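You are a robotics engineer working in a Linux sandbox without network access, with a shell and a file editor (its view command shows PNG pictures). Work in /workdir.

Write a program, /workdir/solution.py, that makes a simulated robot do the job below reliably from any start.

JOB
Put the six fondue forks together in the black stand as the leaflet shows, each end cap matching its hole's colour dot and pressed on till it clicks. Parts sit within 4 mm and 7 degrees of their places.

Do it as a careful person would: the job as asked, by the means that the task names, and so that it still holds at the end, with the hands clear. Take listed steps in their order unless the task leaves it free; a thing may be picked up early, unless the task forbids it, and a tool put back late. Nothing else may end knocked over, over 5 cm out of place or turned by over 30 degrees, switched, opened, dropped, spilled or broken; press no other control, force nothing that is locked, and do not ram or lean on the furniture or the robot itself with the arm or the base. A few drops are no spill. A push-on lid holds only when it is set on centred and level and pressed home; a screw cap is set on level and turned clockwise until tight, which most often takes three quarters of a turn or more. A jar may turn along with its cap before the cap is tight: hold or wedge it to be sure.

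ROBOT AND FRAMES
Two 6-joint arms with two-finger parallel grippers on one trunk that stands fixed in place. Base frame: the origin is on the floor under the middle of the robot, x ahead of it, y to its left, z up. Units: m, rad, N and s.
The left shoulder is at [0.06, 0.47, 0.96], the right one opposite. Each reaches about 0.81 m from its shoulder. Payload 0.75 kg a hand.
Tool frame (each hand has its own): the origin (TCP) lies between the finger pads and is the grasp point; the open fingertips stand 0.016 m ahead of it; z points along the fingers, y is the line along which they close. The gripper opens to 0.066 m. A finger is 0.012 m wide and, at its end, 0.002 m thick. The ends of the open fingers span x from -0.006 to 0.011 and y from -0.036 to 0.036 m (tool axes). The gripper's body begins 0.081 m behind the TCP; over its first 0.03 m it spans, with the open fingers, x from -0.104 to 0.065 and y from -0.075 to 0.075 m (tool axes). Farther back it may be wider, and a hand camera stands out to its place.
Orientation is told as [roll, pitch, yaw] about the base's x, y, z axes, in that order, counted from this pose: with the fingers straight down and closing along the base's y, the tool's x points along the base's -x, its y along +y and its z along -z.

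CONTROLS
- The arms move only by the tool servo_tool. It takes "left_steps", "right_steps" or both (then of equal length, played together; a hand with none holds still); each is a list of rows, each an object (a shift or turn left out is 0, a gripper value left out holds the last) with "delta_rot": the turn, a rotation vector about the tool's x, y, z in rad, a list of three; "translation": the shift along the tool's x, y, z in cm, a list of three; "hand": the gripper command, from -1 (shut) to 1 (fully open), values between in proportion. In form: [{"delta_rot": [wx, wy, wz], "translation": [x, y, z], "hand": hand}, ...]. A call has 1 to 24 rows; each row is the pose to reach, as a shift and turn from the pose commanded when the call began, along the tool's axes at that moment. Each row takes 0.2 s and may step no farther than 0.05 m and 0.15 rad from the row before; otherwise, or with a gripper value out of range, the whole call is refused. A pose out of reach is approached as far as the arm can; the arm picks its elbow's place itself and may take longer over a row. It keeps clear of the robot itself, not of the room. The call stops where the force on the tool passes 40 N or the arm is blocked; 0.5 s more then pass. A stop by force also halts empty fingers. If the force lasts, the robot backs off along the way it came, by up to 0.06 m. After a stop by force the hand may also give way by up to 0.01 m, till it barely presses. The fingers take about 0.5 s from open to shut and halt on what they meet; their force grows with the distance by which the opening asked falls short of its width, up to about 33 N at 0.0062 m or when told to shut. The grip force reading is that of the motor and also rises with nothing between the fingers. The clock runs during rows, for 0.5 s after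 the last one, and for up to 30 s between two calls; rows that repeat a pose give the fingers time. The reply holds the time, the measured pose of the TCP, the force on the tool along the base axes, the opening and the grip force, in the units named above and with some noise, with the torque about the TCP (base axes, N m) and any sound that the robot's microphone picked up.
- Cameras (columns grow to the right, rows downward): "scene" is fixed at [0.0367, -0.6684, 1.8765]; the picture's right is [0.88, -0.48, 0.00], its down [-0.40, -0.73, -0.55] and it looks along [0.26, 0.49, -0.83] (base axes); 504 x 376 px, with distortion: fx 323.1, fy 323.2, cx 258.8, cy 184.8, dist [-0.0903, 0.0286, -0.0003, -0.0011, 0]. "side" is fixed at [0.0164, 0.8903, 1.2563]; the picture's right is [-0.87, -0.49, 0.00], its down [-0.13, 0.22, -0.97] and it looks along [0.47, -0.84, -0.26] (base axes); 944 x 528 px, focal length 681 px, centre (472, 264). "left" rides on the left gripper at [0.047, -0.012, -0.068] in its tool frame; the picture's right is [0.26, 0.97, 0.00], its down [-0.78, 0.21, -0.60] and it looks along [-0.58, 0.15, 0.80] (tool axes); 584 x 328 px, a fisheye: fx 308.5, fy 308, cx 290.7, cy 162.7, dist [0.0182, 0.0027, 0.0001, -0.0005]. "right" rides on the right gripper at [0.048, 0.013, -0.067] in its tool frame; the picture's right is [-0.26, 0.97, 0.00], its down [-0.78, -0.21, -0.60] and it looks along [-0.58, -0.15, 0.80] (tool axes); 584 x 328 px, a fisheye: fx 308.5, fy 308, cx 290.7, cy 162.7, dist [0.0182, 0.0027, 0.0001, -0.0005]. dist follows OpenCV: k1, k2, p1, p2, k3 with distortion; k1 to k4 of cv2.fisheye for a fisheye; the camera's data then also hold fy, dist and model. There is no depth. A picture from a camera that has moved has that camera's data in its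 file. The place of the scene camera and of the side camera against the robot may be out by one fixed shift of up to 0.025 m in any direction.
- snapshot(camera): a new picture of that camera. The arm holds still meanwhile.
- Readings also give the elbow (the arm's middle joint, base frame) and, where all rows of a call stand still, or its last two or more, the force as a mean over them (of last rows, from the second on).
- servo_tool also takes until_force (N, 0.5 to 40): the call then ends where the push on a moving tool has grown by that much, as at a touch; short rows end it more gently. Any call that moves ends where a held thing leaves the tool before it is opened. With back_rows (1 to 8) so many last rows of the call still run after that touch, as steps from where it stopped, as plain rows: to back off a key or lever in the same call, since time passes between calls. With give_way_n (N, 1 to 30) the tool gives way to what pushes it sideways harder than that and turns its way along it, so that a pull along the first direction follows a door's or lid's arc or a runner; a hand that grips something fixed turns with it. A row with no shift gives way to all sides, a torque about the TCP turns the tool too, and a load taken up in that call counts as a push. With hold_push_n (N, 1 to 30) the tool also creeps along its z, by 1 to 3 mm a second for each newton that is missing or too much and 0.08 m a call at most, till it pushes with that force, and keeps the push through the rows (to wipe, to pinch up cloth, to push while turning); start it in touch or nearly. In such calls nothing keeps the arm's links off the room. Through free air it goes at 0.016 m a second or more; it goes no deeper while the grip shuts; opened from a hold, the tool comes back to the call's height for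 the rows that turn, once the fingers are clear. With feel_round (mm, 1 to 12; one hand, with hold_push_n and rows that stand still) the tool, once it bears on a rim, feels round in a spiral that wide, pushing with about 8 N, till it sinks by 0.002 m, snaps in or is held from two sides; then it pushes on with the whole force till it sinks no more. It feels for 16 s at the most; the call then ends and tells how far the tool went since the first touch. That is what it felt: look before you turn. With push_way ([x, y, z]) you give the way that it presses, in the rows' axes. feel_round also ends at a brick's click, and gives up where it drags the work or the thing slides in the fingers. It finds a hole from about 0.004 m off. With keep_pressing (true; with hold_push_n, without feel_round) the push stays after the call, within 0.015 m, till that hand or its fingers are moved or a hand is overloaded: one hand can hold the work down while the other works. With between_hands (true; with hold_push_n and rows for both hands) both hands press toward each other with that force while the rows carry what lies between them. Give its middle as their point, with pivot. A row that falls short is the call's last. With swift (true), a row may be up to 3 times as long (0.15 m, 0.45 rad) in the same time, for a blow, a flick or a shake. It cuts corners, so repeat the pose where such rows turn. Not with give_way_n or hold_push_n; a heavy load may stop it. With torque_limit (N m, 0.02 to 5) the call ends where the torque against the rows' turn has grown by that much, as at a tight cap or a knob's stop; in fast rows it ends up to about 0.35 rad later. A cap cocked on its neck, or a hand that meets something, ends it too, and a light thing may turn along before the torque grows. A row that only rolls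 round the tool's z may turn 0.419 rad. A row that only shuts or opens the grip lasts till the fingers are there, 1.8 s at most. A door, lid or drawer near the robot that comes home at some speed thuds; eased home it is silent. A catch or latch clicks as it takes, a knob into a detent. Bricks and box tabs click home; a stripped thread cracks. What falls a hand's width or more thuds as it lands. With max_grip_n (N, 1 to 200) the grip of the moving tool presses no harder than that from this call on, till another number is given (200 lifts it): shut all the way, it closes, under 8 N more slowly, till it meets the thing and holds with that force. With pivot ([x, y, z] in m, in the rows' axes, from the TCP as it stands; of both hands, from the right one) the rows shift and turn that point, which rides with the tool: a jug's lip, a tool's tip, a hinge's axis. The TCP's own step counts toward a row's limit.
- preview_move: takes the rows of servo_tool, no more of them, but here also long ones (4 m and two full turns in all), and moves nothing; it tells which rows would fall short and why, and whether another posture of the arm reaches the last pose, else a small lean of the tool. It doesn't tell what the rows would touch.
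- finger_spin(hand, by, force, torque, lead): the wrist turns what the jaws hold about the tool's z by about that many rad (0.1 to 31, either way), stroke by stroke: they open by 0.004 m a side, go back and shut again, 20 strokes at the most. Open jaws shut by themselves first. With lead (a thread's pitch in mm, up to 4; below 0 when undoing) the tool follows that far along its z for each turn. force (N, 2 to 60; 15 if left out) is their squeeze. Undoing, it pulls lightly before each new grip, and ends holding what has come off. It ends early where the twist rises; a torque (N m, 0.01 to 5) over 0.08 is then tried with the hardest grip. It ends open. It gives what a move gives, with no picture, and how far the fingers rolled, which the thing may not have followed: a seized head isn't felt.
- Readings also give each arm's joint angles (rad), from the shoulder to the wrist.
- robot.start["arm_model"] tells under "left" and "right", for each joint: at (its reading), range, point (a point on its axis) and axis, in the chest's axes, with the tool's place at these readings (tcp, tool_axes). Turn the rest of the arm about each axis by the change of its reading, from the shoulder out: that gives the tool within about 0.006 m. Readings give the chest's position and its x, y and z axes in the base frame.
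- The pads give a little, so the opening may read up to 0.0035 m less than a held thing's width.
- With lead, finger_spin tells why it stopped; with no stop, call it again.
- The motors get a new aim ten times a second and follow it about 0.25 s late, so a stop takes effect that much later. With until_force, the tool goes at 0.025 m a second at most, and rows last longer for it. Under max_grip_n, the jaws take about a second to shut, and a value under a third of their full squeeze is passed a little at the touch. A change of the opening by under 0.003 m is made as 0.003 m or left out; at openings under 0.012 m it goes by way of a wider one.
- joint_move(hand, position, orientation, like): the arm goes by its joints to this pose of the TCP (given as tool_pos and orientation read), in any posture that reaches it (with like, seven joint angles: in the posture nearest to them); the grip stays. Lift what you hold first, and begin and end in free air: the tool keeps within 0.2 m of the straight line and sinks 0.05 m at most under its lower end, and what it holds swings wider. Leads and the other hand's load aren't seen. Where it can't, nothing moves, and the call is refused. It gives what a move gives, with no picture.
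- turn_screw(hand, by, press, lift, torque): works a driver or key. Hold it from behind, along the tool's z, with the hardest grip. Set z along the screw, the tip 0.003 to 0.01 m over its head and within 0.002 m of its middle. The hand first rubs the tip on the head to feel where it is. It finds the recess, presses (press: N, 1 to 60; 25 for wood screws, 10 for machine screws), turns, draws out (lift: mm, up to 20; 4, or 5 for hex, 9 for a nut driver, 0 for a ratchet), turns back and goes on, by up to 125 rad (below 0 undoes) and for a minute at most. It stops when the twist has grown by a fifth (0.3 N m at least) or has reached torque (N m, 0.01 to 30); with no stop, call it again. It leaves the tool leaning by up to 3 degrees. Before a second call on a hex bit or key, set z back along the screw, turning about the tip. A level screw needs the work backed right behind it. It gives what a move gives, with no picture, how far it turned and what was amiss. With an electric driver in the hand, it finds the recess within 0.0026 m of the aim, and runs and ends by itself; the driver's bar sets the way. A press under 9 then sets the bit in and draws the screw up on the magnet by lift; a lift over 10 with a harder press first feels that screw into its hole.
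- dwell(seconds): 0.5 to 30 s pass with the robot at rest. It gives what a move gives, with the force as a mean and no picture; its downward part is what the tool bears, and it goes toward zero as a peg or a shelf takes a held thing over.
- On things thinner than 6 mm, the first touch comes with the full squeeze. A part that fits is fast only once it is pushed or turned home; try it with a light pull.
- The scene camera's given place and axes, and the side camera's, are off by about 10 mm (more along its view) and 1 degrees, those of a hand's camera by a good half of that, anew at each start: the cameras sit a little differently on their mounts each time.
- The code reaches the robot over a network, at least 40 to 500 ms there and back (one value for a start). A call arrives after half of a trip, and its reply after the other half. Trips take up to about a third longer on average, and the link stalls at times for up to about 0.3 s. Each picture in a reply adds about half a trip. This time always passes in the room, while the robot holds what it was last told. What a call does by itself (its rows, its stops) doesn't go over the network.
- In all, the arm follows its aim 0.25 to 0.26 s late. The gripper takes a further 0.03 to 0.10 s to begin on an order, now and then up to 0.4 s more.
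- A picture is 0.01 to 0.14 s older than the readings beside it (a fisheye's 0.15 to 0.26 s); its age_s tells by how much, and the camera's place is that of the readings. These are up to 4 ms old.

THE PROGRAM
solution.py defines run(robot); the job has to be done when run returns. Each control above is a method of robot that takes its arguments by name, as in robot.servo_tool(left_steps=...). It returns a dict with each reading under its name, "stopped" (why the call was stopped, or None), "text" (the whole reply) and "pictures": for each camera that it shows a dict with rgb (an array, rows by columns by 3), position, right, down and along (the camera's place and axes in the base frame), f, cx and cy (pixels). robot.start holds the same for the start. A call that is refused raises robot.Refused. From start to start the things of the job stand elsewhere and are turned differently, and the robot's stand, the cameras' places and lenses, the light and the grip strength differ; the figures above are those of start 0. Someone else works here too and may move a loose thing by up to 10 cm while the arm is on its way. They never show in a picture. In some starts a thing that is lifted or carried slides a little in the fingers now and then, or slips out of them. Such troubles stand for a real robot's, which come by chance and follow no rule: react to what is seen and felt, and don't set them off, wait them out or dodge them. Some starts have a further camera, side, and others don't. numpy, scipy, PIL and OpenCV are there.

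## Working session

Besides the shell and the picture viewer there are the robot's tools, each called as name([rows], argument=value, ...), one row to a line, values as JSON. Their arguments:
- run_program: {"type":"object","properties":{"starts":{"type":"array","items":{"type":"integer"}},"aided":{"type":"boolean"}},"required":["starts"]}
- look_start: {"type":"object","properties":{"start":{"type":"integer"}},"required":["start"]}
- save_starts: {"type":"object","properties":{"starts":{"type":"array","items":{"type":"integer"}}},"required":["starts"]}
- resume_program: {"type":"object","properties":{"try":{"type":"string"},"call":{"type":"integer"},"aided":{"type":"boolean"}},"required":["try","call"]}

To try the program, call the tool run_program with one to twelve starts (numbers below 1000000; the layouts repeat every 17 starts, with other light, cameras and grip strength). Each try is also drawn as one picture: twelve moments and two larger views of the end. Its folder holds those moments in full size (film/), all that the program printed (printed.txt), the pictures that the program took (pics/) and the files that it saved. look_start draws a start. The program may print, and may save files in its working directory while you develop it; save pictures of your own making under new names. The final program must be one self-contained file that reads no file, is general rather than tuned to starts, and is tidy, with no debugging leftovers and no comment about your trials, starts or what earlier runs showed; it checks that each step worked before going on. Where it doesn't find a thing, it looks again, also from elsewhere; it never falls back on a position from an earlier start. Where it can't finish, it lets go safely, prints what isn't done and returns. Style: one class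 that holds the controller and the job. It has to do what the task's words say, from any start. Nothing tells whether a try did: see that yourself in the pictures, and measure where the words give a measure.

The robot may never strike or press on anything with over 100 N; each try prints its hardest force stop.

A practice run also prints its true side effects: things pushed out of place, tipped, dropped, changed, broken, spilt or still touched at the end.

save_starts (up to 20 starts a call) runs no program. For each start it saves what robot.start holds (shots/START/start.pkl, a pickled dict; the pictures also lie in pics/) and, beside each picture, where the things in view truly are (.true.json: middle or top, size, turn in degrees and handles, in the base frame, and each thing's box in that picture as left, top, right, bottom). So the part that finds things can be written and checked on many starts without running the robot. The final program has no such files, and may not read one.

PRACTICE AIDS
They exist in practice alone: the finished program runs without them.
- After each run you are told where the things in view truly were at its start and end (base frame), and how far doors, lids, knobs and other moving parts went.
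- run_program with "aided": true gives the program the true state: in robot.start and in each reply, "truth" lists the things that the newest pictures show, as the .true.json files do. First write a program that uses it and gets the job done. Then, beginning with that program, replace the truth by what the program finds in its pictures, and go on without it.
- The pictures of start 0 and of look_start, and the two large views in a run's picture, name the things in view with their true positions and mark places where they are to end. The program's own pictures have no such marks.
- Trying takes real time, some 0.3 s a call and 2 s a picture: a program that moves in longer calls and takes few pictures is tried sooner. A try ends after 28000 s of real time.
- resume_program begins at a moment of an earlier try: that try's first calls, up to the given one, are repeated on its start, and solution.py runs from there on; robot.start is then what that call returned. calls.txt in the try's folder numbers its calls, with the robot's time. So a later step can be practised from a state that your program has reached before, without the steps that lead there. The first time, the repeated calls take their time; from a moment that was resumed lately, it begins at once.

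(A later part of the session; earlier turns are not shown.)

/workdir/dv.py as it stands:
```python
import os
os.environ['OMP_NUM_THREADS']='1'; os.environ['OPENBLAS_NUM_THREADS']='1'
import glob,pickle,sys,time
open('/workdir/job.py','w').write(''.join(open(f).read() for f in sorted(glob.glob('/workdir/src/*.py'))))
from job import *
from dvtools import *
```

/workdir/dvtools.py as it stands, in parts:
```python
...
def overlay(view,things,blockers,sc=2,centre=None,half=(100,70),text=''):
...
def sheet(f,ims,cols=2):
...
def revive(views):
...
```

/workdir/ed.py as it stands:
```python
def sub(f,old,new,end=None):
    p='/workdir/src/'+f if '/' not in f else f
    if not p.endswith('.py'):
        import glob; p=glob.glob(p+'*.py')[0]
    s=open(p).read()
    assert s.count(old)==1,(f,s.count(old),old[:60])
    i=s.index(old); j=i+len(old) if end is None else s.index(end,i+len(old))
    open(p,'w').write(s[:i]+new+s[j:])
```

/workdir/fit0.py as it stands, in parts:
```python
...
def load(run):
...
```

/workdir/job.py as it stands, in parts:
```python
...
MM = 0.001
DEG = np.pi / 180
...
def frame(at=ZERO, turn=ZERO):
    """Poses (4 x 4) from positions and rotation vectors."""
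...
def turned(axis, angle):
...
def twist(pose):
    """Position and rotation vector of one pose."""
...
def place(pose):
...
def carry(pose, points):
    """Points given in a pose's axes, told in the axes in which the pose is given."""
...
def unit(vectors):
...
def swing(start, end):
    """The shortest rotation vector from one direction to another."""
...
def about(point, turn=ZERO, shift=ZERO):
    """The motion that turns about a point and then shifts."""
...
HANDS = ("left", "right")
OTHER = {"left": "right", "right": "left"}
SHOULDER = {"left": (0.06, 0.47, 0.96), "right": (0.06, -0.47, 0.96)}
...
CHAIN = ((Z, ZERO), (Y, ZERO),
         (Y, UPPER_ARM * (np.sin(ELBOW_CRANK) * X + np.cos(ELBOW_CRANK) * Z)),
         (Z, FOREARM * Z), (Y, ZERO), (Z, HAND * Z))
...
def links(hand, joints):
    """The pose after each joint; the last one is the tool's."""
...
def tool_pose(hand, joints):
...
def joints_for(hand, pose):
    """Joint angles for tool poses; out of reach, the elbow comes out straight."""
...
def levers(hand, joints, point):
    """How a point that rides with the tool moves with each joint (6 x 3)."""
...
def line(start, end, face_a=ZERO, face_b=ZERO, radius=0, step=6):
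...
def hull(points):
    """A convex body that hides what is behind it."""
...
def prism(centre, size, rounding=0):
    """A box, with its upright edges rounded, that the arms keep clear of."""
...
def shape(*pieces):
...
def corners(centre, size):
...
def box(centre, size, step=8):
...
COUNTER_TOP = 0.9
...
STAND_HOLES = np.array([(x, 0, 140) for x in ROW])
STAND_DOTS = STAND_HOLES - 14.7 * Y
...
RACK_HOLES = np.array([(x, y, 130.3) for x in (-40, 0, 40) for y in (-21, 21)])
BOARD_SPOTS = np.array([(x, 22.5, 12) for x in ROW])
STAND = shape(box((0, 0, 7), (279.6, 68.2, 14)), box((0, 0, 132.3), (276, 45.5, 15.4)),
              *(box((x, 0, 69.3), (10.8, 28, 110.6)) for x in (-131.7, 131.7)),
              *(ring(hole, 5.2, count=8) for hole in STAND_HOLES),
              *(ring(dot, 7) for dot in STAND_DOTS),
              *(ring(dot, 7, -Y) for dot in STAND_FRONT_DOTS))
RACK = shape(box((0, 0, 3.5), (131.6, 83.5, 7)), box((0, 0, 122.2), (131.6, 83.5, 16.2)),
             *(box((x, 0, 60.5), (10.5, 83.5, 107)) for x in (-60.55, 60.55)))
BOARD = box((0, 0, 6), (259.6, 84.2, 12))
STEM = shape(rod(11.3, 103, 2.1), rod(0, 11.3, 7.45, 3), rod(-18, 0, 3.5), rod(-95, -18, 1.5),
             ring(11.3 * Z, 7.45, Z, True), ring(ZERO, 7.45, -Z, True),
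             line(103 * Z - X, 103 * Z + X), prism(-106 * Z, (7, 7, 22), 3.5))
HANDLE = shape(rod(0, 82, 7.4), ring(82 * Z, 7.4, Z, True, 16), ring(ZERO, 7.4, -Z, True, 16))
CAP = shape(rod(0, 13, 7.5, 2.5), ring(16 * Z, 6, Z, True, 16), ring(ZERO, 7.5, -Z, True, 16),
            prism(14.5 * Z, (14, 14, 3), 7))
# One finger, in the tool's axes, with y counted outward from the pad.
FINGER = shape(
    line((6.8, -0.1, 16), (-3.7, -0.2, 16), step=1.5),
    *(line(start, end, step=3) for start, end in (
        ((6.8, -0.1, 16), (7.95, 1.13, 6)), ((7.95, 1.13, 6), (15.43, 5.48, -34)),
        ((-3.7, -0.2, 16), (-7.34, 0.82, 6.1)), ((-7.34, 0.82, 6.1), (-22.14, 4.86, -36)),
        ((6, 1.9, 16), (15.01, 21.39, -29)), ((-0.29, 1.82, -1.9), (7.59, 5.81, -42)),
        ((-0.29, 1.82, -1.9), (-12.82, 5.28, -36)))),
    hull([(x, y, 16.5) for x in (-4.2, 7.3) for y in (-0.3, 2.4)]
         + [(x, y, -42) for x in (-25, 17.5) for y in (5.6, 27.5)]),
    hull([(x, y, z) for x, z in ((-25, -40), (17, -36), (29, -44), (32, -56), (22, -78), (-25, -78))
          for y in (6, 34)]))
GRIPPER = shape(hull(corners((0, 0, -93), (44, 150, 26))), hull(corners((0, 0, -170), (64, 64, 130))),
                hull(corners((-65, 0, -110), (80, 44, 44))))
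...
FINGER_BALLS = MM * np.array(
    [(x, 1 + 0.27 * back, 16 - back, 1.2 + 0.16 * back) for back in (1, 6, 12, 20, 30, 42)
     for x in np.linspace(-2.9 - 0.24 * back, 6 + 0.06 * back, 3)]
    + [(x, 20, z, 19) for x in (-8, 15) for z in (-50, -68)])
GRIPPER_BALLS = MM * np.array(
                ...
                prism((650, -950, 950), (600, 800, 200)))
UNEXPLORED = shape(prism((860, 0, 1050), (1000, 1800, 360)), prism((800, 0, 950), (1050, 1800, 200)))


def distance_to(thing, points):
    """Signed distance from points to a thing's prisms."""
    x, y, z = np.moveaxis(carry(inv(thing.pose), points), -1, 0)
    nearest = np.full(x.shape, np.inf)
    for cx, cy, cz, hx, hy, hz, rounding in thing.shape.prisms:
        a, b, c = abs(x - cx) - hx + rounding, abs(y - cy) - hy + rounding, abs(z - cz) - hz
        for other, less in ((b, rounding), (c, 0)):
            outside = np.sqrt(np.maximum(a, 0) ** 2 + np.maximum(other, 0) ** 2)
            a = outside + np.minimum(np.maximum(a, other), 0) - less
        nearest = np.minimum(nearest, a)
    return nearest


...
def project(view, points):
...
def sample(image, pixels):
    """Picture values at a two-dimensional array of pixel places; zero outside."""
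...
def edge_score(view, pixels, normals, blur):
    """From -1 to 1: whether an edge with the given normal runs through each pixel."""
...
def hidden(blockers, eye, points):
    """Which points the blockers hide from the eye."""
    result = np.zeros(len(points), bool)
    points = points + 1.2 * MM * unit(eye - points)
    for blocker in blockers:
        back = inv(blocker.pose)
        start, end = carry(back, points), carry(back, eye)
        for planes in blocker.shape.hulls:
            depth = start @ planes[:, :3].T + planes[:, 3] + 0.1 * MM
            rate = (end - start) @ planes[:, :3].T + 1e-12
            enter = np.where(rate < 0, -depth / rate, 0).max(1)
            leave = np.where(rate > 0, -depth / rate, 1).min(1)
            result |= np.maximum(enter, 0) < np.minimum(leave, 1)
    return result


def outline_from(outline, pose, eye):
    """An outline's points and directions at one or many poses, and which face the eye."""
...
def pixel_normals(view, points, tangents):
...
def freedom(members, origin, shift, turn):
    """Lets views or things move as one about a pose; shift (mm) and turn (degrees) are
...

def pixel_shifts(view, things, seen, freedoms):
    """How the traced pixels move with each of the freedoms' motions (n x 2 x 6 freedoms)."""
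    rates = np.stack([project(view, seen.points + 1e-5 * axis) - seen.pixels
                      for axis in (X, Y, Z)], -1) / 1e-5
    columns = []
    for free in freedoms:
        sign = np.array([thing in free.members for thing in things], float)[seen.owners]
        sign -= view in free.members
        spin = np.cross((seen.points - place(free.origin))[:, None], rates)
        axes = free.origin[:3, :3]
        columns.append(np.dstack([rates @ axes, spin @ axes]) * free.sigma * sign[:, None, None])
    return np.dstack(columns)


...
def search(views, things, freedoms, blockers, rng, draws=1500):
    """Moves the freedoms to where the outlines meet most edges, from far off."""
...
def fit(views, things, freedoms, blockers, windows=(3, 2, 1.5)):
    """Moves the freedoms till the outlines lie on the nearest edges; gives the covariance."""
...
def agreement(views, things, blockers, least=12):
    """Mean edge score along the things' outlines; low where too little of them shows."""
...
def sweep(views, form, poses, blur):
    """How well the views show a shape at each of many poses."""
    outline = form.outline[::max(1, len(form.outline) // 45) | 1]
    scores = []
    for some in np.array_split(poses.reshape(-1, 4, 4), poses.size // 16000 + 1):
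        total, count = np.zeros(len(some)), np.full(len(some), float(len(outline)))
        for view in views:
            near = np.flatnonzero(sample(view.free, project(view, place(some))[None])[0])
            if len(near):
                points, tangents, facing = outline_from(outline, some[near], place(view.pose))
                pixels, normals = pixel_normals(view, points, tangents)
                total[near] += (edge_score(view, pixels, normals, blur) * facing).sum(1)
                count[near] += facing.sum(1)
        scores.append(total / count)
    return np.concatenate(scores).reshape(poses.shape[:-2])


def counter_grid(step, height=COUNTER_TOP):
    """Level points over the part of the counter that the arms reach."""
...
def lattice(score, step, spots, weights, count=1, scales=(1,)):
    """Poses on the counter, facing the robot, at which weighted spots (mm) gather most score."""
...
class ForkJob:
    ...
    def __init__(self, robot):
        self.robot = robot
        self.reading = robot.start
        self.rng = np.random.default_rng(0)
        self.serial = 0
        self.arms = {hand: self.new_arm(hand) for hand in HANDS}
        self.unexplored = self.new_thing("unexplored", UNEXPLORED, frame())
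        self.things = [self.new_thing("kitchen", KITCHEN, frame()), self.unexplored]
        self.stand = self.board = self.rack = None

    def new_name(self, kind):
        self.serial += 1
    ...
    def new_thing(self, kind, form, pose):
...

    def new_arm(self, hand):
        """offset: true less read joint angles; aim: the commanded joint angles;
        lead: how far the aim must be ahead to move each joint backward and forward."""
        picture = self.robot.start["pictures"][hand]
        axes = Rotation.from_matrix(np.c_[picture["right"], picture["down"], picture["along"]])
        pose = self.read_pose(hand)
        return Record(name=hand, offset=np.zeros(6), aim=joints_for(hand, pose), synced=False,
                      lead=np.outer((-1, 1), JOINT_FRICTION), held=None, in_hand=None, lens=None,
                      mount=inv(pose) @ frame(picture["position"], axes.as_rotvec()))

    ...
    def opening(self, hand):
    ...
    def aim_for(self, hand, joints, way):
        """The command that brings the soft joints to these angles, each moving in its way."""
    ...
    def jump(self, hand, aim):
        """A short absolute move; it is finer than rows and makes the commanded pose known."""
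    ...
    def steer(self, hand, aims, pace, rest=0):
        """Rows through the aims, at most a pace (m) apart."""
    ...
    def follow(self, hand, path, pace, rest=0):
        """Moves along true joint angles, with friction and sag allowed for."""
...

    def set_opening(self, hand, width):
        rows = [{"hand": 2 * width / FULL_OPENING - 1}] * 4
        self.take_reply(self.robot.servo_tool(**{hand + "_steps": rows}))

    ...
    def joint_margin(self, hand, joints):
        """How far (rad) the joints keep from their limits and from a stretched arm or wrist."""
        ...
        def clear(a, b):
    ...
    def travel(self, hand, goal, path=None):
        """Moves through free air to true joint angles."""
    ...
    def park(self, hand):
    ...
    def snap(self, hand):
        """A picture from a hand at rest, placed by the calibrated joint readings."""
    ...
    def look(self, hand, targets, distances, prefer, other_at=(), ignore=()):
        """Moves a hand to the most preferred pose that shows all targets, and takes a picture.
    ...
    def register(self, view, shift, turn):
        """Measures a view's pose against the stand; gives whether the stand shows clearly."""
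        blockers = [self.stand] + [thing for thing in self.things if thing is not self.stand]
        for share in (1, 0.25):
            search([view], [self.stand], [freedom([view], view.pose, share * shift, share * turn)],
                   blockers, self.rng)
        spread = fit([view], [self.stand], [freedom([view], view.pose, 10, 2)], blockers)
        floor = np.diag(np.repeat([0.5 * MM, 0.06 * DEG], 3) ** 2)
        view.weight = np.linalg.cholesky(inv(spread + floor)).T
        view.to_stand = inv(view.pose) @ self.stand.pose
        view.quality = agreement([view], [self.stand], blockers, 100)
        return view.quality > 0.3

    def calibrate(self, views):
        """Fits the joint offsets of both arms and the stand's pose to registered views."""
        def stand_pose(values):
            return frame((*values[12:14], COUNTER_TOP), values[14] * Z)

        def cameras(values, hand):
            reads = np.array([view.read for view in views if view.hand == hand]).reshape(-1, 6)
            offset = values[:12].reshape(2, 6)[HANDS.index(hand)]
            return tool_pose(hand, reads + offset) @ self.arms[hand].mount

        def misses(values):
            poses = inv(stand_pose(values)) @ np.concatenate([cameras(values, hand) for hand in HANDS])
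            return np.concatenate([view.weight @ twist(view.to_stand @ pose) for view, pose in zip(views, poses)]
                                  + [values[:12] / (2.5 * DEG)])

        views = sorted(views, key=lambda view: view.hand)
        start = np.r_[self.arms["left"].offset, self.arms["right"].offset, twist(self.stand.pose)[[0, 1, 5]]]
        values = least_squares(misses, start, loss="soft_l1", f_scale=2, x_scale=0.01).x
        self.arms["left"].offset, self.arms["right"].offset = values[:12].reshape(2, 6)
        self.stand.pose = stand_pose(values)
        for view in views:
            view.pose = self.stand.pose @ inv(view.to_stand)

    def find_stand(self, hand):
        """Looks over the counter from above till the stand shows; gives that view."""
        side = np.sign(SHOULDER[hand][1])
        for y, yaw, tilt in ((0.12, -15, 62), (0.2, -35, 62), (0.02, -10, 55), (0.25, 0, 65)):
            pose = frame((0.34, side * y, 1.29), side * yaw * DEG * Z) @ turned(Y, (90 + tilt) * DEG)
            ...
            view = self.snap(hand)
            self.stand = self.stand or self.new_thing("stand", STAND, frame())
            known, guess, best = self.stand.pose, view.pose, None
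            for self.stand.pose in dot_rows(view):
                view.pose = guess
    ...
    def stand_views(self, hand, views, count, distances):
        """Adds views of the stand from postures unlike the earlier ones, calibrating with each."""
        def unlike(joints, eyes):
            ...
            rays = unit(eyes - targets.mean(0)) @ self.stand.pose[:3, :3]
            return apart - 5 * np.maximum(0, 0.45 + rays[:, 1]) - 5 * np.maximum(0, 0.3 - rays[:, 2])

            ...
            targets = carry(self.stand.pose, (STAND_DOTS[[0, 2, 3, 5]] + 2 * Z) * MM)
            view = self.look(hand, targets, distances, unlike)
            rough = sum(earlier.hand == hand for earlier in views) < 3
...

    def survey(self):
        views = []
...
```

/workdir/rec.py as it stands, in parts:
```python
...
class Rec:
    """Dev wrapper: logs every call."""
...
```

View /workdir/v/a.png

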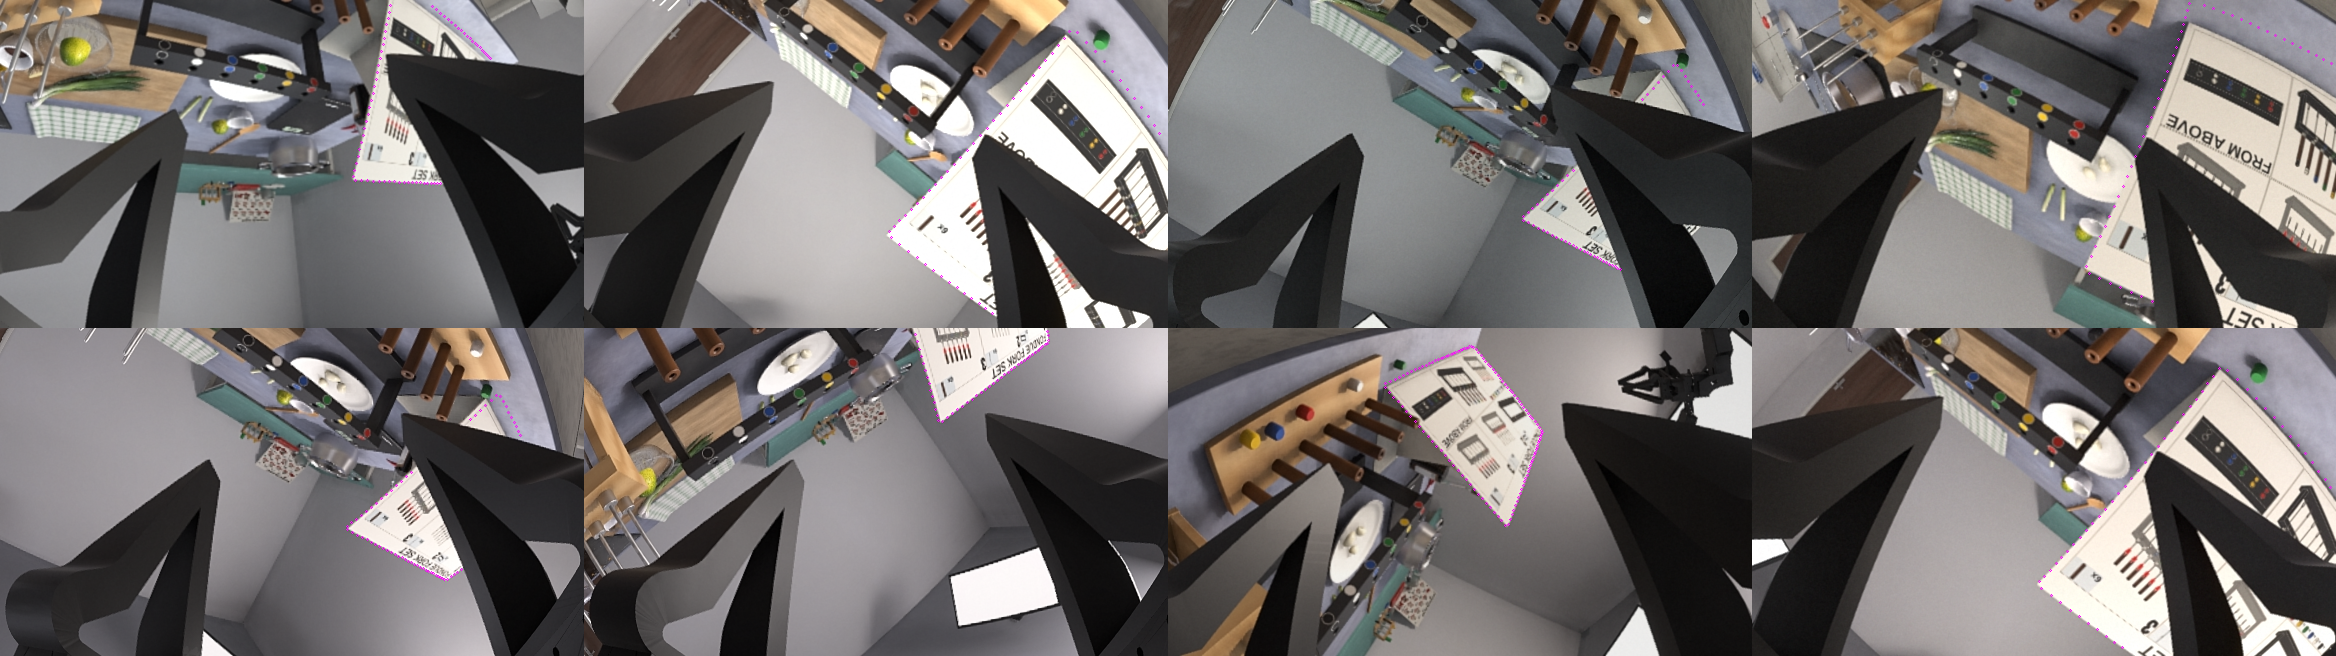

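```bash
cd /workdir; python3 - <<'E'
from ed import sub
import re
# finger gauge: +2.2 in x, -1.3 in z
sub('b_','FINGER = shape(','''FINGER = shape(
    line((9, -0.1, 14.7), (-1.5, -0.2, 14.7), step=1.5),
    *(line(start, end, step=3) for start, end in (
        ((9, -0.1, 14.7), (10.15, 1.13, 4.7)), ((10.15, 1.13, 4.7), (17.63, 5.48, -35.3)),
        ((-1.5, -0.2, 14.7), (-5.14, 0.82, 4.8)), ((-5.14, 0.82, 4.8), (-19.94, 4.86, -37.3)),
        ((8.2, 1.9, 14.7), (17.21, 21.39, -30.3)), ((1.91, 1.82, -3.2), (9.79, 5.81, -43.3)),
        ((1.91, 1.82, -3.2), (-10.62, 5.28, -37.3)))),
    hull([(x, y, 15.2) for x in (-2, 9.5) for y in (-0.3, 2.4)]
         + [(x, y, -43) for x in (-23, 19.7) for y in (5.6, 27.5)]),
    hull([(x, y, z) for x, z in ((-23, -41), (19, -37), (29, -45), (32, -57), (24, -78), (-23, -78))
          for y in (6, 33)]))
''','GRIPPER = shape')
sub('b_','''(x, 1 + 0.27 * back, 16 - back, 1.2 + 0.16 * back)''','''(x, 1 + 0.27 * back, 15 - back, 1.2 + 0.16 * back)''')
sub('b_','np.linspace(-2.9 - 0.24 * back, 6 + 0.06 * back, 3)','np.linspace(-0.7 - 0.24 * back, 8.2 + 0.06 * back, 3)')
sub('b_','for x in (-8, 15) for z','for x in (-6, 17) for z')
sub('b_','''BOARD = box((0, 0, 6), (259.6, 84.2, 12))
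''','''BOARD = box((0, 0, 6), (259.6, 84.2, 12))
LEAFLET_LEAN = -30 * DEG
LEAFLET_CORNERS = [(0, 0, 0), (0, 0, 308), (-424, 0, 308), (-424, 0, 0)]
LEAFLET = shape(*(line(LEAFLET_CORNERS[i - 1], LEAFLET_CORNERS[i], step=12) for i in range(4)),
                hull(corners((-212, 2, 154), (424, 3, 308))), prism((-212, 30, 154), (430, 66, 314)))
''')
sub('b_','''prism((800, 0, 950), (1050, 1800, 200)))
''','''prism((800, 0, 950), (1050, 1800, 200)))
CAP_LEVEL = shape(prism((760, 0, 900), (1000, 1800, 58)))
''')
sub('b_','def distance_to(thing, points):','''# How each kind of part is handled. seat: where it ends, along the stem from the stand's top;
# end: its leading end along its own axis; depth: how far it goes on or in; grips: where
# along its axis it may be held; width: its thickness there; lift: how far it is first raised.
PARTS = {
    "stem": Record(shape=STEM, seat=0, end=-117 * MM, depth=117 * MM, width=4.2 * MM,
                   grips=np.array([50, 70, 88]) * MM, lift=130 * MM, middle=-7 * MM),
    "handle": Record(shape=HANDLE, seat=11.3 * MM, end=0, depth=91.7 * MM, width=15 * MM,
                     grips=np.array([45, 60, 72]) * MM, lift=35 * MM, middle=41 * MM),
    "cap": Record(shape=CAP, seat=93.3 * MM, end=0, depth=9.7 * MM, width=15 * MM,
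                  grips=np.array([9, 11.5]) * MM, lift=35 * MM, middle=8 * MM),
}
PAD = np.array([3.5, 0, 8.5]) * MM
FINGER_PLAY = 15 * MM
STAND_OFF = 45 * MM
HOVER = 15 * MM


def grasps(kind):
    """Tool poses in a part's axes, by place along its axis, tilt and turn about the axis."""
    heights = frame(np.outer(PARTS[kind].grips, Z))[:, None, None]
    tilts = turned(Y, (90 + np.arange(0, 76, 7.5)) * DEG)[:, None]
    poses = heights @ turned(Z, np.arange(0, 360, 6) * DEG) @ tilts @ frame(-PAD)
    return poses.reshape(-1, *poses.shape[2:])


def distance_to(thing, points, within=0.075):
    """Signed distance from points to a thing's prisms; 1 for points well away from it."""
    prisms, local = np.array(thing.shape.prisms), carry(inv(thing.pose), points)
    near = ((local > (prisms[:, :3] - prisms[:, 3:6]).min(0) - within)
            & (local < (prisms[:, :3] + prisms[:, 3:6]).max(0) + within)).all(-1)
    (x, y, z), nearest, result = local[near].T, 1.0, np.ones(near.shape)
    for cx, cy, cz, hx, hy, hz, rounding in prisms if near.any() else ():
        a, b, c = abs(x - cx) - hx + rounding, abs(y - cy) - hy + rounding, abs(z - cz) - hz
        for other, less in ((b, rounding), (c, 0)):
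            outside = np.sqrt(np.maximum(a, 0) ** 2 + np.maximum(other, 0) ** 2)
            a = outside + np.minimum(np.maximum(a, other), 0) - less
        nearest = np.minimum(nearest, a)
    result[near] = nearest
    return result
''','    return nearest')
sub('b_','''    return result
    return nearest''','    return result')
sub('c_','''            near = np.flatnonzero(sample''','''            probes = project(view, carry(some, outline[::len(outline) // 3, :3]))
            near = np.flatnonzero(sample(view.free, probes).any(1))
            if len(near):
                points, tangents, facing = outline_from(outline, some[near], place(view.pose))
                pixels, normals = pixel_normals(view, points, tangents)
                total[near] += (edge_score(view, pixels, normals, blur) * facing).sum(1)
                count[near] += (sample(view.free, pixels) * facing).sum(1)
''','        scores.append')
sub('c_','def pixel_shifts(','''def sliding(things, shift, turn=0):
    """The freedom of things that stand on a level top."""
    return freedom(things, frame(place(things[0].pose)), (shift, shift, 0), (0, 0, turn))


def pixel_shifts(''')
sub('c_','''        sign -= view in free.members
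''','''        sign -= view in free.members
        if not sign.any():
            columns.append(np.zeros(rates.shape[:2] + (6,)))
            continue
''')
sub('d_','''        self.stand = self.board = self.rack = None
''','''        self.stand = self.board = self.rack = None
        self.forks = [[] for _ in STAND_HOLES]
''')
sub('d_','''    def set_opening(self''','''    def glide(self, hand, goal, pace):
        """Moves the tool along a straight line."""
        start = self.tool(hand)
        step = twist(inv(start) @ goal)
        shares = np.linspace(0, 1, int(norm(step[:3]) / 0.02) + 2)[1:, None]
        path = joints_for(hand, start @ frame(shares * step[:3], shares * step[3:]))
        self.follow(hand, path, pace, rest=1)

    def settle(self, hand, goal, point, tolerance):
        """Trims the joints till a point of the tool is within tolerance of its place at the goal.
        Height counts less than sideways offset."""
        arm, weight = self.arms[hand], np.array([1, 1, 0.4, 0.04, 0.04, 0.01])
        for _ in range(7):
            joints = self.joints(hand)
            tool = tool_pose(hand, joints)
            miss = weight * np.r_[carry(goal, point) - carry(tool, point), twist(goal @ inv(tool))[3:]]
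            if norm(miss) < tolerance:
                break
            axes = [pose[:3, :3] @ axis for pose, (axis, _) in zip(links(hand, joints), CHAIN)]
            rates = np.c_[levers(hand, joints, carry(tool, point)), axes] * weight
            step = np.linalg.solve(rates @ rates.T + 0.015 ** 2 * np.eye(6), rates @ miss)
            way = np.sign(step) * (abs(step) * norm(rates, axis=1) > tolerance / 3)
            self.jump(hand, self.aim_for(hand, joints + step * abs(way), way))
            short = np.clip(joints + step - self.joints(hand), -0.006, 0.006)
            arm.lead += 0.6 * short * np.array([way < 0, way > 0])

    def set_opening(self''')
s=open('src/e_looking.py').read()
s=s[:s.index('    def survey(self)')]
open('src/e_looking.py','w').write(s)
sub('e_','''        blockers = [self.stand] + [''','''        marks = self.landmarks()
        for share in (1, 0.25):
            search([view], marks, [freedom([view], view.pose, share * shift, share * turn)],
                   self.things, self.rng)
        return self.refine(view)

    def landmarks(self):
        return [thing for thing in self.things if thing.kind in ("stand", "board", "rack", "handle")]

    def refine(self, view):
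        spread = fit([view], self.landmarks(), [freedom([view], view.pose, 10, 2)], self.things)
        floor = np.diag(np.repeat([0.5 * MM, 0.06 * DEG], 3) ** 2)
        view.weight = np.linalg.cholesky(inv(spread + floor)).T
        view.to_stand = inv(view.pose) @ self.stand.pose
        view.quality = agreement([view], self.landmarks(), self.things, 200)
        return view.quality > 0.3

''','    def calibrate(')
sub('e_','''        self.stand.pose = stand_pose(values)
''','''        motion = stand_pose(values) @ inv(self.stand.pose)
        for thing in self.things[2:]:
            thing.pose = motion @ thing.pose
''')
sub('e_','''            self.stand = self.stand or self.new_thing("stand", STAND, frame())
            known, guess, best = self.stand.pose, view.pose, None
''','''            self.stand = self.stand or self.add("stand", STAND, frame())
            known, guess, best = self.stand.pose, view.pose, None
''')
sub('d_','''    def new_arm(''','''    def add(self, kind, form, pose):
        self.things.append(self.new_thing(kind, form, pose))
        return self.things[-1]

    def new_arm(''')
sub('e_','''            return apart - 5''','''            return apart - 5 * np.maximum(0, 0.45 + rays[:, 1]) - 5 * np.maximum(0, 0.2 - rays[:, 2])

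        for _ in range(count):
            targets = carry(self.stand.pose, np.r_[STAND_DOTS[[0, 2, 3, 5]] + 2 * Z, [60 * Z]] * MM)
''','            view = self.look(hand, targets, distances, unlike)')
E
cat > src/f_survey.py <<'E'
    # ------------------------------------------------------------ finding things

    def overlook(self, hand, spots, distances):
        """Views of the counter round the given spots, steeply from above."""
        views = []
        for spot in spots:
            def steep(joints, eyes):
                return -abs(unit(eyes - spot)[:, 2] - 0.8) - 0.1 * abs(joints - self.joints(hand)).max(1)

            patch = spot + distances[0] * np.array([-0.2 * X, 0.2 * X, -0.25 * Y, 0.25 * Y])
            views.append(self.look(hand, patch, distances, steep, ignore=self.things))
        return [view for view in views if view]

    def find_holder(self, views, name, form, kind, spots):
        """Finds a holder by the pattern of the parts on it, and adds them all."""
        step = 4 * MM
        grid = counter_grid(step, COUNTER_TOP + spots[0, 2] * MM)
        score = sweep(views, PARTS[kind].shape, frame(grid), 1.5)
        tries = []
        for pose in lattice(score, step, spots, np.ones(len(spots)), 3):
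            group = [self.new_thing(name, form, pose)]
            group += [self.new_thing(kind, PARTS[kind].shape, pose @ frame(spot * MM)) for spot in spots]
            search(views, group, [sliding(group, 4, 2)], self.things + group, self.rng, 500)
            fit(views, group, [sliding(group, 4, 2)], self.things + group)
            tries.append((agreement(views, group, self.things + group, 300), group))
        quality, group = max(tries, key=lambda pair: pair[0])
        if quality < 0.2:
            return None
        self.things += group
        return group[0]

    def find_leaflet(self, views):
        """Finds the leaning leaflet, which the arms must keep clear of."""
        grid = counter_grid(10 * MM)[:32].reshape(-1, 1, 3)
        poses = (frame(grid, np.outer(np.arange(-115, -60, 6) * DEG, Z)) @ turned(X, LEAFLET_LEAN)).reshape(-1, 4, 4)
        tries = []
        for index in np.argsort(-sweep(views, LEAFLET, poses, 3))[:8]:
            leaflet = self.new_thing("leaflet", LEAFLET, poses[index])
            search(views, [leaflet], [sliding([leaflet], 8, 4)], self.things, self.rng, 300)
            tries.append((agreement(views, [leaflet], self.things, 100), leaflet))
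        quality, leaflet = max(tries, key=lambda pair: pair[0])
        leaflet.quality = quality
        if quality < 0.25:
            return None
        self.things.append(leaflet)
        return leaflet

    def adjust(self, views):
        """Fits views and things to one another, then calibrates the arms on the result."""
        groups = [[holder] + self.loose(kind) for holder, kind in ((self.board, "handle"), (self.rack, "stem"))]
        freedoms = [freedom([view], view.pose, 4, 0.6) for view in views]
        freedoms += [sliding(group, 4, 1) for group in groups]
        fit(views, [self.stand] + sum(groups, []), freedoms, self.things)
        self.calibrate([view for view in views if self.refine(view)])

    def survey(self):
        """Calibrates both arms and finds the stand, the holders with their parts and the leaflet."""
        views, wide, leaflet = [], [], None
        for hand in HANDS:
            self.park(hand)
        for hand in HANDS:
            views.append(self.find_stand(hand))
            self.calibrate(views)
            self.stand_views(hand, views, 3, (0.28, 0.42))
            self.park(hand)
        for x, ys in ((0.4, (0.3, 0.08)), (0.46, (0.38, 0.18)), (0.35, (0.22, 0))):
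            for hand in HANDS:
                side = np.sign(SHOULDER[hand][1])
                wide += self.overlook(hand, [np.array([x, side * y, 0.97]) for y in ys], (0.33, 0.42))
                self.park(hand)
            for view in wide:
                guess = view.pose
                if not self.register(view, 4, 0.6):
                    view.pose = guess
            self.board = self.board or self.find_holder(views + wide, "board", BOARD, "handle", BOARD_SPOTS)
            self.rack = self.rack or self.find_holder(views + wide, "rack", RACK, "stem", RACK_HOLES)
            leaflet = leaflet or self.find_leaflet(views[::2] + wide)
            if self.board and self.rack and leaflet:
                break
        if not (self.board and self.rack):
            raise RuntimeError("the stems and handles were not found")
        self.unexplored.shape = CAP_LEVEL
        views += [view for view in wide if self.register(view, 3, 0.5)]
        self.adjust(views)
        for hand in HANDS:
            self.stand_views(hand, views, 3, (0.2, 0.3))
            self.park(hand)
        self.adjust(views)
        return views

    def loose(self, kind):
        placed = sum(self.forks, [])
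        return [thing for thing in self.things if thing.kind == kind and thing not in placed]

E
cat > src/g_work.py <<'E'
    # ------------------------------------------------------------ planning

    def seat(self, kind, hole):
        """Where a part of this kind ends in a hole's fork."""
        if kind == "stem":
            return self.stand.pose @ frame(STAND_HOLES[hole] * MM)
        return self.forks[hole][0].pose @ frame(PARTS[kind].seat * Z)

    def ease(self, hand, kind, pose, rise, part=None):
        """For each grasp of a part at a pose: above zero if the hand can come, grip, rise
        and leave, and the higher the more room and reach it has to spare."""
        tools = pose @ grasps(kind)
        spare = np.ones(tools.shape[:2])
        for back, up in ((0, 0), (0, rise), (STAND_OFF, 0), (STAND_OFF / 2, 0), (0, rise / 2), (0, rise / 5)):
            good = spare > 0
            joints = joints_for(hand, frame(up * Z) @ tools[good] @ frame(-back * Z))
            value = self.joint_margin(hand, joints) / 0.2
            room = self.room(hand, joints[value > 0], PARTS[kind].width + FINGER_PLAY, [part], loaded=False)
            value[value > 0] = np.minimum(value[value > 0], (room - 1.5 * MM) / (7 * MM))
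            spare[good] = np.minimum(spare[good], value)
        neighbours = (np.roll(spare, 1, 1).clip(0) + np.roll(spare, -1, 1).clip(0)) / 2
        return np.where(spare > 0, 0.9 * spare + 0.1 * neighbours, 0)

    def best_move(self, kind, parts, goal, eases):
        """The easiest way for one hand to bring one of the parts to a goal, or None."""
        moves = []
        for part, hand in product(parts, HANDS):
            if eases[hand].any():
                taking = self.ease(hand, kind, part.pose, PARTS[kind].lift, part)
                both = np.minimum(taking.max(1), eases[hand].max(1)) + 0.02 * (
                    taking.mean(1) + eases[hand].mean(1)) * taking.any(1) * eases[hand].any(1)
                row = both.argmax()
                moves.append(Record(ease=both[row], hand=hand, part=part, goal=goal,
                                    take=grasps(kind)[row, taking[row].argmax()],
                                    put=grasps(kind)[row, eases[hand][row].argmax()]))
        return max((move for move in moves if move.ease > 0), key=lambda move: move.ease, default=None)

    def plan(self, kind):
        """The next move for a kind of part; the hole that is hardest to reach comes first."""
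        layer, rise = list(PARTS).index(kind), PARTS[kind].depth + HOVER
        holes = [hole for hole, fork in enumerate(self.forks) if len(fork) == layer]
        eases = {hole: {hand: self.ease(hand, kind, self.seat(kind, hole), rise, *self.forks[hole][-1:])
                        for hand in HANDS} for hole in holes}
        for hole in sorted(holes, key=lambda hole: sum(ease.sum() for ease in eases[hole].values())):
            parts = [part for part in self.loose(kind) if getattr(part, "hole", hole) == hole]
            move = self.best_move(kind, parts, hole, eases[hole])
            if move:
                return move
        raise RuntimeError(f"no {kind} can be brought to its place")

    # ------------------------------------------------------------ taking a part

    def spot(self, view, part, shift):
        """Corrects a resting part's pose by a close view; gives whether it is there."""
        before = view.pose
        near = [thing for thing in self.landmarks() if thing is not part]
        camera = freedom([view], view.pose, 1.5, 0.2)
        search([view], near, [camera], self.things, self.rng, 500)
        search([view], [part], [sliding([part], shift)], self.things, self.rng, 500)
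        fit([view], near + [part], [camera, sliding([part], shift)], self.things)
        part.quality = agreement([view], [part], self.things)
        view.correction = before @ inv(view.pose)
        return part.quality > 0.3

    def take(self, move):
        """Grips a part and lifts it clear."""
        hand, part, kind = move.hand, move.part, PARTS[move.part.kind]
        arm = self.arms[hand]
        self.park(OTHER[hand])
        self.set_opening(hand, kind.width + FINGER_PLAY)
        stand_off = part.pose @ move.take @ frame(-STAND_OFF * Z)
        self.travel(hand, joints_for(hand, stand_off))
        self.settle(hand, stand_off, PAD, 2 * MM)
        view = self.snap(hand)
        if not self.spot(view, part, 3):
            raise RuntimeError(f"a {part.kind} is not where it was")
        pose = view.correction @ part.pose
        self.glide(hand, pose @ move.take, 10 * MM)
        self.settle(hand, pose @ move.take, PAD, 0.7 * MM)
        self.jump(hand, self.aim_for(hand, self.joints(hand), 0))
        self.set_opening(hand, 0)
        arm.held, arm.in_hand = part, inv(move.take)
        self.glide(hand, frame(kind.lift * Z) @ self.tool(hand), 8 * MM)

    # ------------------------------------------------------------ fitting a part

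    def over_seat(self, hand, tool, seat, height):
        """The tool pose nearest to the given one with the held part in line above its seat."""
        part = tool @ self.arms[hand].in_hand
        return about(place(part), swing(part[:3, 2], seat[:3, 2]), carry(seat, height * Z) - place(part)) @ tool

    def watch(self, hand, hole):
        """Two views of the held part and its place, from the other hand and well apart."""
        part = self.arms[hand].held
        kind, seat = PARTS[part.kind], self.seat(part.kind, hole)
        mouth = carry(seat, (kind.depth + kind.end) * Z)
        targets = np.array([mouth - 15 * MM * Z * (part.kind != "stem") + 2 * MM * Z,
                            carry(part.pose, kind.end * Z), carry(part.pose, kind.middle / 2 * Z)])
        path = [joints_for(hand, self.over_seat(hand, self.tool(hand), seat, share * kind.depth))
                for share in (0, 0.5)]
        eyes, views = [carry(self.tool(hand), -0.1 * Z)], []

        def across(joints, candidates):
            rays = unit(candidates - mouth)
            apart = abs(np.cross(unit(rays * (1, 1, 0)), unit((eyes[-1] - mouth) * (1, 1, 0)))[:, 2])
            return apart - 2 * norm(candidates - mouth, axis=1) - abs(rays[:, 2] - 0.35)

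        for _ in range(2):
            view = self.look(OTHER[hand], targets, (0.15, 0.36), across, path, [part] + self.forks[hole])
            if view:
                views.append(view)
                eyes.append(place(view.pose))
        if not views:
            raise RuntimeError("the other hand cannot see the place")
        return views

    def measure(self, hand, hole, views, slack):
        """Measures the held part against its place in the other hand's views and a view of its own."""
        arm, part, own = self.arms[hand], self.arms[hand].held, self.snap(hand)
        group = [self.stand] + sum(self.forks, [])
        grip = self.tool(hand) @ frame(PAD)
        cameras = [freedom([view], view.pose, 1.5, 0.2) for view in views]
        for view, camera in zip(views, cameras):
            search([view], group, [camera], self.things, self.rng, 500)
        freedoms = [freedom([part], grip, slack * np.array([3, 0.7, 3]), slack * np.array([1, 3, 1])),
                    freedom([part, own], grip, 2 * slack, 0.3 * slack)]
        search(views + [own], [part], freedoms, self.things, self.rng, 3000)
        if self.forks[hole]:
            lean = freedom(self.forks[hole], self.forks[hole][0].pose, (0.4, 0.4, 0.2), (slack, slack, 0))
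            search(views, self.forks[hole], [lean], self.things, self.rng, 500)
            freedoms.append(lean)
        fit(views + [own], group + [part], freedoms + cameras, self.things)
        arm.in_hand = inv(self.tool(hand)) @ part.pose
        part.quality = agreement(views + [own], [part], self.things)
        return own

    def offset_from(self, hand, seat):
        """The held part's leading end, told from where it is when seated."""
        part = self.arms[hand].held
        end = PARTS[part.kind].end * Z
        return carry(inv(seat) @ part.pose, end) - end

    def align(self, hand, hole):
        """Brings the held part's end right over its place."""
        arm, kind = self.arms[hand], self.arms[hand].held.kind
        views = self.watch(hand, hole)
        self.measure(hand, hole, views, 1)
        for _ in range(3):
            seat = self.seat(kind, hole)
            goal = self.over_seat(hand, self.tool(hand), seat, PARTS[kind].depth + 4 * MM)
            self.settle(hand, goal, carry(arm.in_hand, PARTS[kind].end * Z), 0.4 * MM)
            self.measure(hand, hole, [self.snap(OTHER[hand])], 0.2)
            if norm(self.offset_from(hand, self.seat(kind, hole))[:2]) < 0.6 * MM:
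                return

    def lower(self, hand, seat, height, pace):
        """Lowers the held part along its seat's axis; gives the height at which it ends."""
        self.glide(hand, self.over_seat(hand, self.tool(hand), seat, height), pace)
        return self.offset_from(hand, seat)[2]

    def release(self, hand):
        """Lets go and draws the fingers back."""
        arm, part = self.arms[hand], self.arms[hand].held
        self.steer(hand, [self.aim_for(hand, self.joints(hand), 0)], 5 * MM, rest=1)
        arm.held = None
        self.set_opening(hand, PARTS[part.kind].width + FINGER_PLAY)
        self.glide(hand, self.tool(hand) @ frame(-STAND_OFF * Z), 10 * MM)

    def put(self, move):
        """Fits the held part into or onto its place."""
        hand, part, hole, kind = move.hand, move.part, move.goal, PARTS[move.part.kind]
        seat = self.seat(part.kind, hole)
        self.travel(hand, joints_for(hand, frame((kind.depth + HOVER) * Z) @ seat @ move.put))
        for _ in range(3):
            self.align(hand, hole)
            seat = self.seat(part.kind, hole)
            if self.lower(hand, seat, kind.depth - 12 * MM, 3 * MM) < kind.depth - 6 * MM:
                break
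            self.lower(hand, seat, kind.depth + 8 * MM, 5 * MM)
        else:
            raise RuntimeError(f"a {part.kind} does not go onto its place")
        if part.kind != "cap":
            self.lower(hand, seat, 25 * MM, 8 * MM)
            self.lower(hand, seat, -5 * MM, 4 * MM)
        self.release(hand)
        part.pose = seat
        self.forks[hole].append(part)

E
cat > devjob.py <<'E'
import sys,time,pickle,copy
from job import *
import job as J
from dvtools import *
from rec import *
def strip(v):
    v=copy.copy(v); v.fields={}; v.slopes=None; return v
class Dev(ForkJob):
    k=0
    def log(s,*a):
        print(*a,file=s.lf,flush=True)
    def __init__(s,robot):
        cv2.setNumThreads(1); s.t0=time.time(); s.lf=open('log.txt','w'); super().__init__(Rec(robot))
    def dump(s,name,**kw):
        d={k:v for k,v in vars(s).items() if k not in('robot','lf')}
        def st(x): return [st(y) for y in x] if isinstance(x,list) else strip(x) if hasattr(x,'slopes') else x
        pickle.dump((d,{k:st(v) for k,v in kw.items()}),open(name+'.pkl','wb'))
    def stamp(s): return '[%d c%d %ds/%ds]'%(s.k,s.robot.n,s.robot.wait,time.time()-s.t0)
    def truth_err(s,thing):
        T=s.robot.truth
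        if not T: return ''
        nm={'stem':'fork stem','handle':'fork handle','cap':'end cap'}[thing.kind]; S=[t for t in T if t['name']=='fork stand']
        if S: s.ts=frame((*S[0]['centre'][:2],.9),S[0]['yaw']*DEG*Z)
        c=carry(s.ts@inv(s.stand.pose)@thing.pose,PARTS[thing.kind].middle*Z); C=[t for t in T if t['name']==nm]
        if not C: return ''
        t=min(C,key=lambda t:norm(c-t['centre'])); return 'true-est %s tilt %s'%(((t['centre']-c)*1000).round(1),t['tilt']) if norm(c-t['centre'])<.03 else ''
    def survey(s):
        views=super().survey(); T=[t for t in s.things if len(t.shape.outline)]
        sheet('survey.jpg',[overlay(v,T,s.things,1,text='%.2f'%v.quality) for v in views],3); s.dump('survey',views=views)
        s.log(s.stamp(),'survey',[round(float(v.quality),2) for v in views],[(t.kind,round(float(t.quality),2)) for t in s.things if hasattr(t,'quality')])
        for h,a in s.arms.items(): s.log(h,a.offset/DEG,[round(float(v.finger_quality),2) for v in views if v.hand==h and hasattr(v,'finger_quality')])
        S=[t for t in s.robot.start.get('truth',[]) if t['name']=='fork stand']
        if S: s.ts=frame((*S[0]['centre'][:2],.9),S[0]['yaw']*DEG*Z)
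        return views
    def plan(s,kind):
        m=super().plan(kind); g=m.take
        s.log(s.stamp(),'PLAN',kind,m.hand,m.part.name,(place(m.part.pose)*1000).round(),'->',m.goal if np.ndim(m.goal)==0 else place(m.goal),'ease %.2f tilt %.0f h %.0f'%(m.ease,np.arcsin(-g[2,2])/DEG,carry(g,PAD)[2]*1000)); return m
    def spot(s,view,part,shift):
        s.k+=1; s.dump('%03d_spot'%s.k,view=view,part=part,shift=shift); p=place(part.pose).copy()
        r=super().spot(view,part,shift)
        s.log(s.stamp(),' spot q %.2f moved'%part.quality,(place(part.pose)-p)*1000,'cam',(carry(view.correction,p)-p)*1000,s.truth_err(part))
        sheet('%03d_spot.jpg'%s.k,[overlay(view,[t for t in s.things if len(t.shape.outline)],s.things,2)],1); return r
    def settle(s,hand,goal,point,tol):
        n=s.robot.n; e0=(carry(s.tool(hand),point)-carry(goal,point))*1000; super().settle(hand,goal,point,tol)
        s.log('    settle',e0.round(1),'->',((carry(s.tool(hand),point)-carry(goal,point))*1000).round(1),'ang %.2f'%(norm(twist(goal@inv(s.tool(hand)))[3:])/DEG),'n',s.robot.n-n)
    def set_opening(s,hand,w):
        super().set_opening(hand,w)
        if w==0: s.log('    grip %.1f mm %.0f N'%(s.opening(hand)*1000,s.reading[hand+'_gripper_force']))
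    def measure(s,hand,hole,views,slack):
        s.k+=1; arm=s.arms[hand]; part=arm.held; before=s.offset_from(hand,s.seat(part.kind,hole)); snap=s.snap
        def snap2(h):
            v=snap(h); s.dump('%03d_meas'%s.k,hand=hand,hole=hole,views=views,own=v,slack=slack); return v
        s.snap=snap2
        try: own=super().measure(hand,hole,views,slack)
        finally: del s.snap
        seat=s.seat(part.kind,hole); K=PARTS[part.kind]; mouth=carry(seat,(K.depth+K.end)*Z); V=views+[own]
        s.log(s.stamp(),' meas q',np.array([agreement([v],[part],s.things) for v in V]),'off',(before*1000).round(1),'->',(s.offset_from(hand,seat)*1000).round(1),'tilt %.1f seat %.1f'%(np.arccos(part.pose[2,2])/DEG,np.arccos(min(1,seat[2,2]))/DEG),
              'eyes',[(int(norm(place(v.pose)-mouth)*1000),int(np.arctan2(*(mouth-place(v.pose))[1::-1])/DEG),int(np.arcsin(unit(place(v.pose)-mouth)[2])/DEG)) for v in V],s.truth_err(part))
        T=[t for t in s.things if len(t.shape.outline)]
        sheet('%03d_meas.jpg'%s.k,[overlay(v,T,s.things,3,carry(part.pose,(K.end+K.middle)/2*Z) if v is not own else carry(s.tool(hand),PAD),(100,110)) for v in V],3); return own
    def lower(s,hand,seat,height,pace):
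        r=super().lower(hand,seat,height,pace); s.log('    lower to %.0f:'%(height*1000),(s.offset_from(hand,seat)*1000).round(1),'F',s.reading[hand+'_wrist_force'],'w %.1f'%(s.opening(hand)*1000)); return r
    def take_reply(s,reply):
        extra=[k for k in reply if not k.startswith(('left','right','chest')) and k not in('time_s','stopped','text','pictures','truth')]
        if extra or reply['stopped']: s.log('    !!',reply['stopped'],{k:reply[k] for k in extra})
        super().take_reply(reply)
E
sed -i "s/if k not in('robot','lf')/if k not in('robot','lf','snap')/" devjob.py
cat > solution.py <<'E'
import sys; sys.path.insert(0,'/workdir')
import os; os.environ['OMP_NUM_THREADS']='1'; os.environ['OPENBLAS_NUM_THREADS']='1'
from devjob import *
import traceback
def run(robot):
    job=Dev(robot)
    try:
        job.survey()
        for kind in ('stem','stem','stem'):
            move=job.plan(kind); job.take(move); job.put(move)
    except Exception: print(traceback.format_exc()[-600:])
    print(job.stamp())
E
cat > f7.py <<'E'
from dv import *
for run in sorted(glob.glob('runs/010_*')):
    old,views=pickle.load(open(run+'/state.pkl','rb')); revive(views); job=old; job.forks=[[] for _ in range(6)]; job.things.append(job.stand); t=time.time()
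    job.board=job.find_holder(views,"board",BOARD,"handle",BOARD_SPOTS); print(time.time()-t)
    job.rack=job.find_holder(views,"rack",RACK,"stem",RACK_HOLES); print(time.time()-t)
    l=job.find_leaflet(views); print(time.time()-t,l and l.quality)
    job.unexplored.shape=CAP_LEVEL; job.adjust(views); print(time.time()-t)
    print([(t.kind,(place(t.pose)[:2]*1000).round().tolist()) for t in job.things if t.kind in('stand','board','rack','leaflet')],np.array([v.quality for v in views]))
    m=job.plan('stem'); print(time.time()-t,m.ease,m.hand,m.goal)
    T=[t for t in job.things if len(t.shape.outline)]
sheet('v/a.png',[overlay(v,T,job.things,1) for v in views[3:12]],3)
E
python3 f7.py
```

```text
7.739388704299927
14.54157042503357
22.328515768051147 0.8314927381959945
24.16150712966919
[('stand', [502.0, -11.0]), ('board', [366.0, 12.0]), ('rack', [439.0, -271.0]), ('leaflet', [346.0, 162.0])] [0.65 0.66 0.67 0.66 0.66 0.64 0.69 0.54 0.62 0.65 0.71 0.65]
26.47525644302368 0.8408776444447622 right 0
7.616821765899658
14.871509552001953
21.48431086540222 0.818001072684652
23.200743675231934
[('stand', [487.0, 87.0]), ('board', [344.0, 94.0]), ('rack', [452.0, -204.0]), ('leaflet', [364.0, 268.0])] [0.62 0.54 0.66 0.65 0.68 0.57 0.64 0.54 0.74 0.64 0.66 0.65]
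25.60640287399292 1.0102258589642925 right 5
7.030267953872681
15.431127548217773
21.536107301712036 0.9003678946026946
23.12619972229004
[('stand', [561.0, 149.0]), ('board', [406.0, 158.0]), ('rack', [473.0, -93.0]), ('leaflet', [420.0, 338.0])] [0.65 0.56 0.64 0.62 0.61 0.68 0.59 0.63 0.63 0.69 0.68 0.62]
24.158957958221436 1.006586823580686 left 5
7.022180795669556
13.678123474121094
20.907018184661865 0.7693970095680402
22.85075879096985
[('stand', [509.0, 44.0]), ('board', [362.0, 68.0]), ('rack', [392.0, -183.0]), ('leaflet', [371.0, 231.0])] [0.63 0.57 0.68 0.66 0.66 0.61 0.67 0.62 0.62 0.66 0.71 0.73]
25.502225875854492 1.0014708815937645 left 5
```

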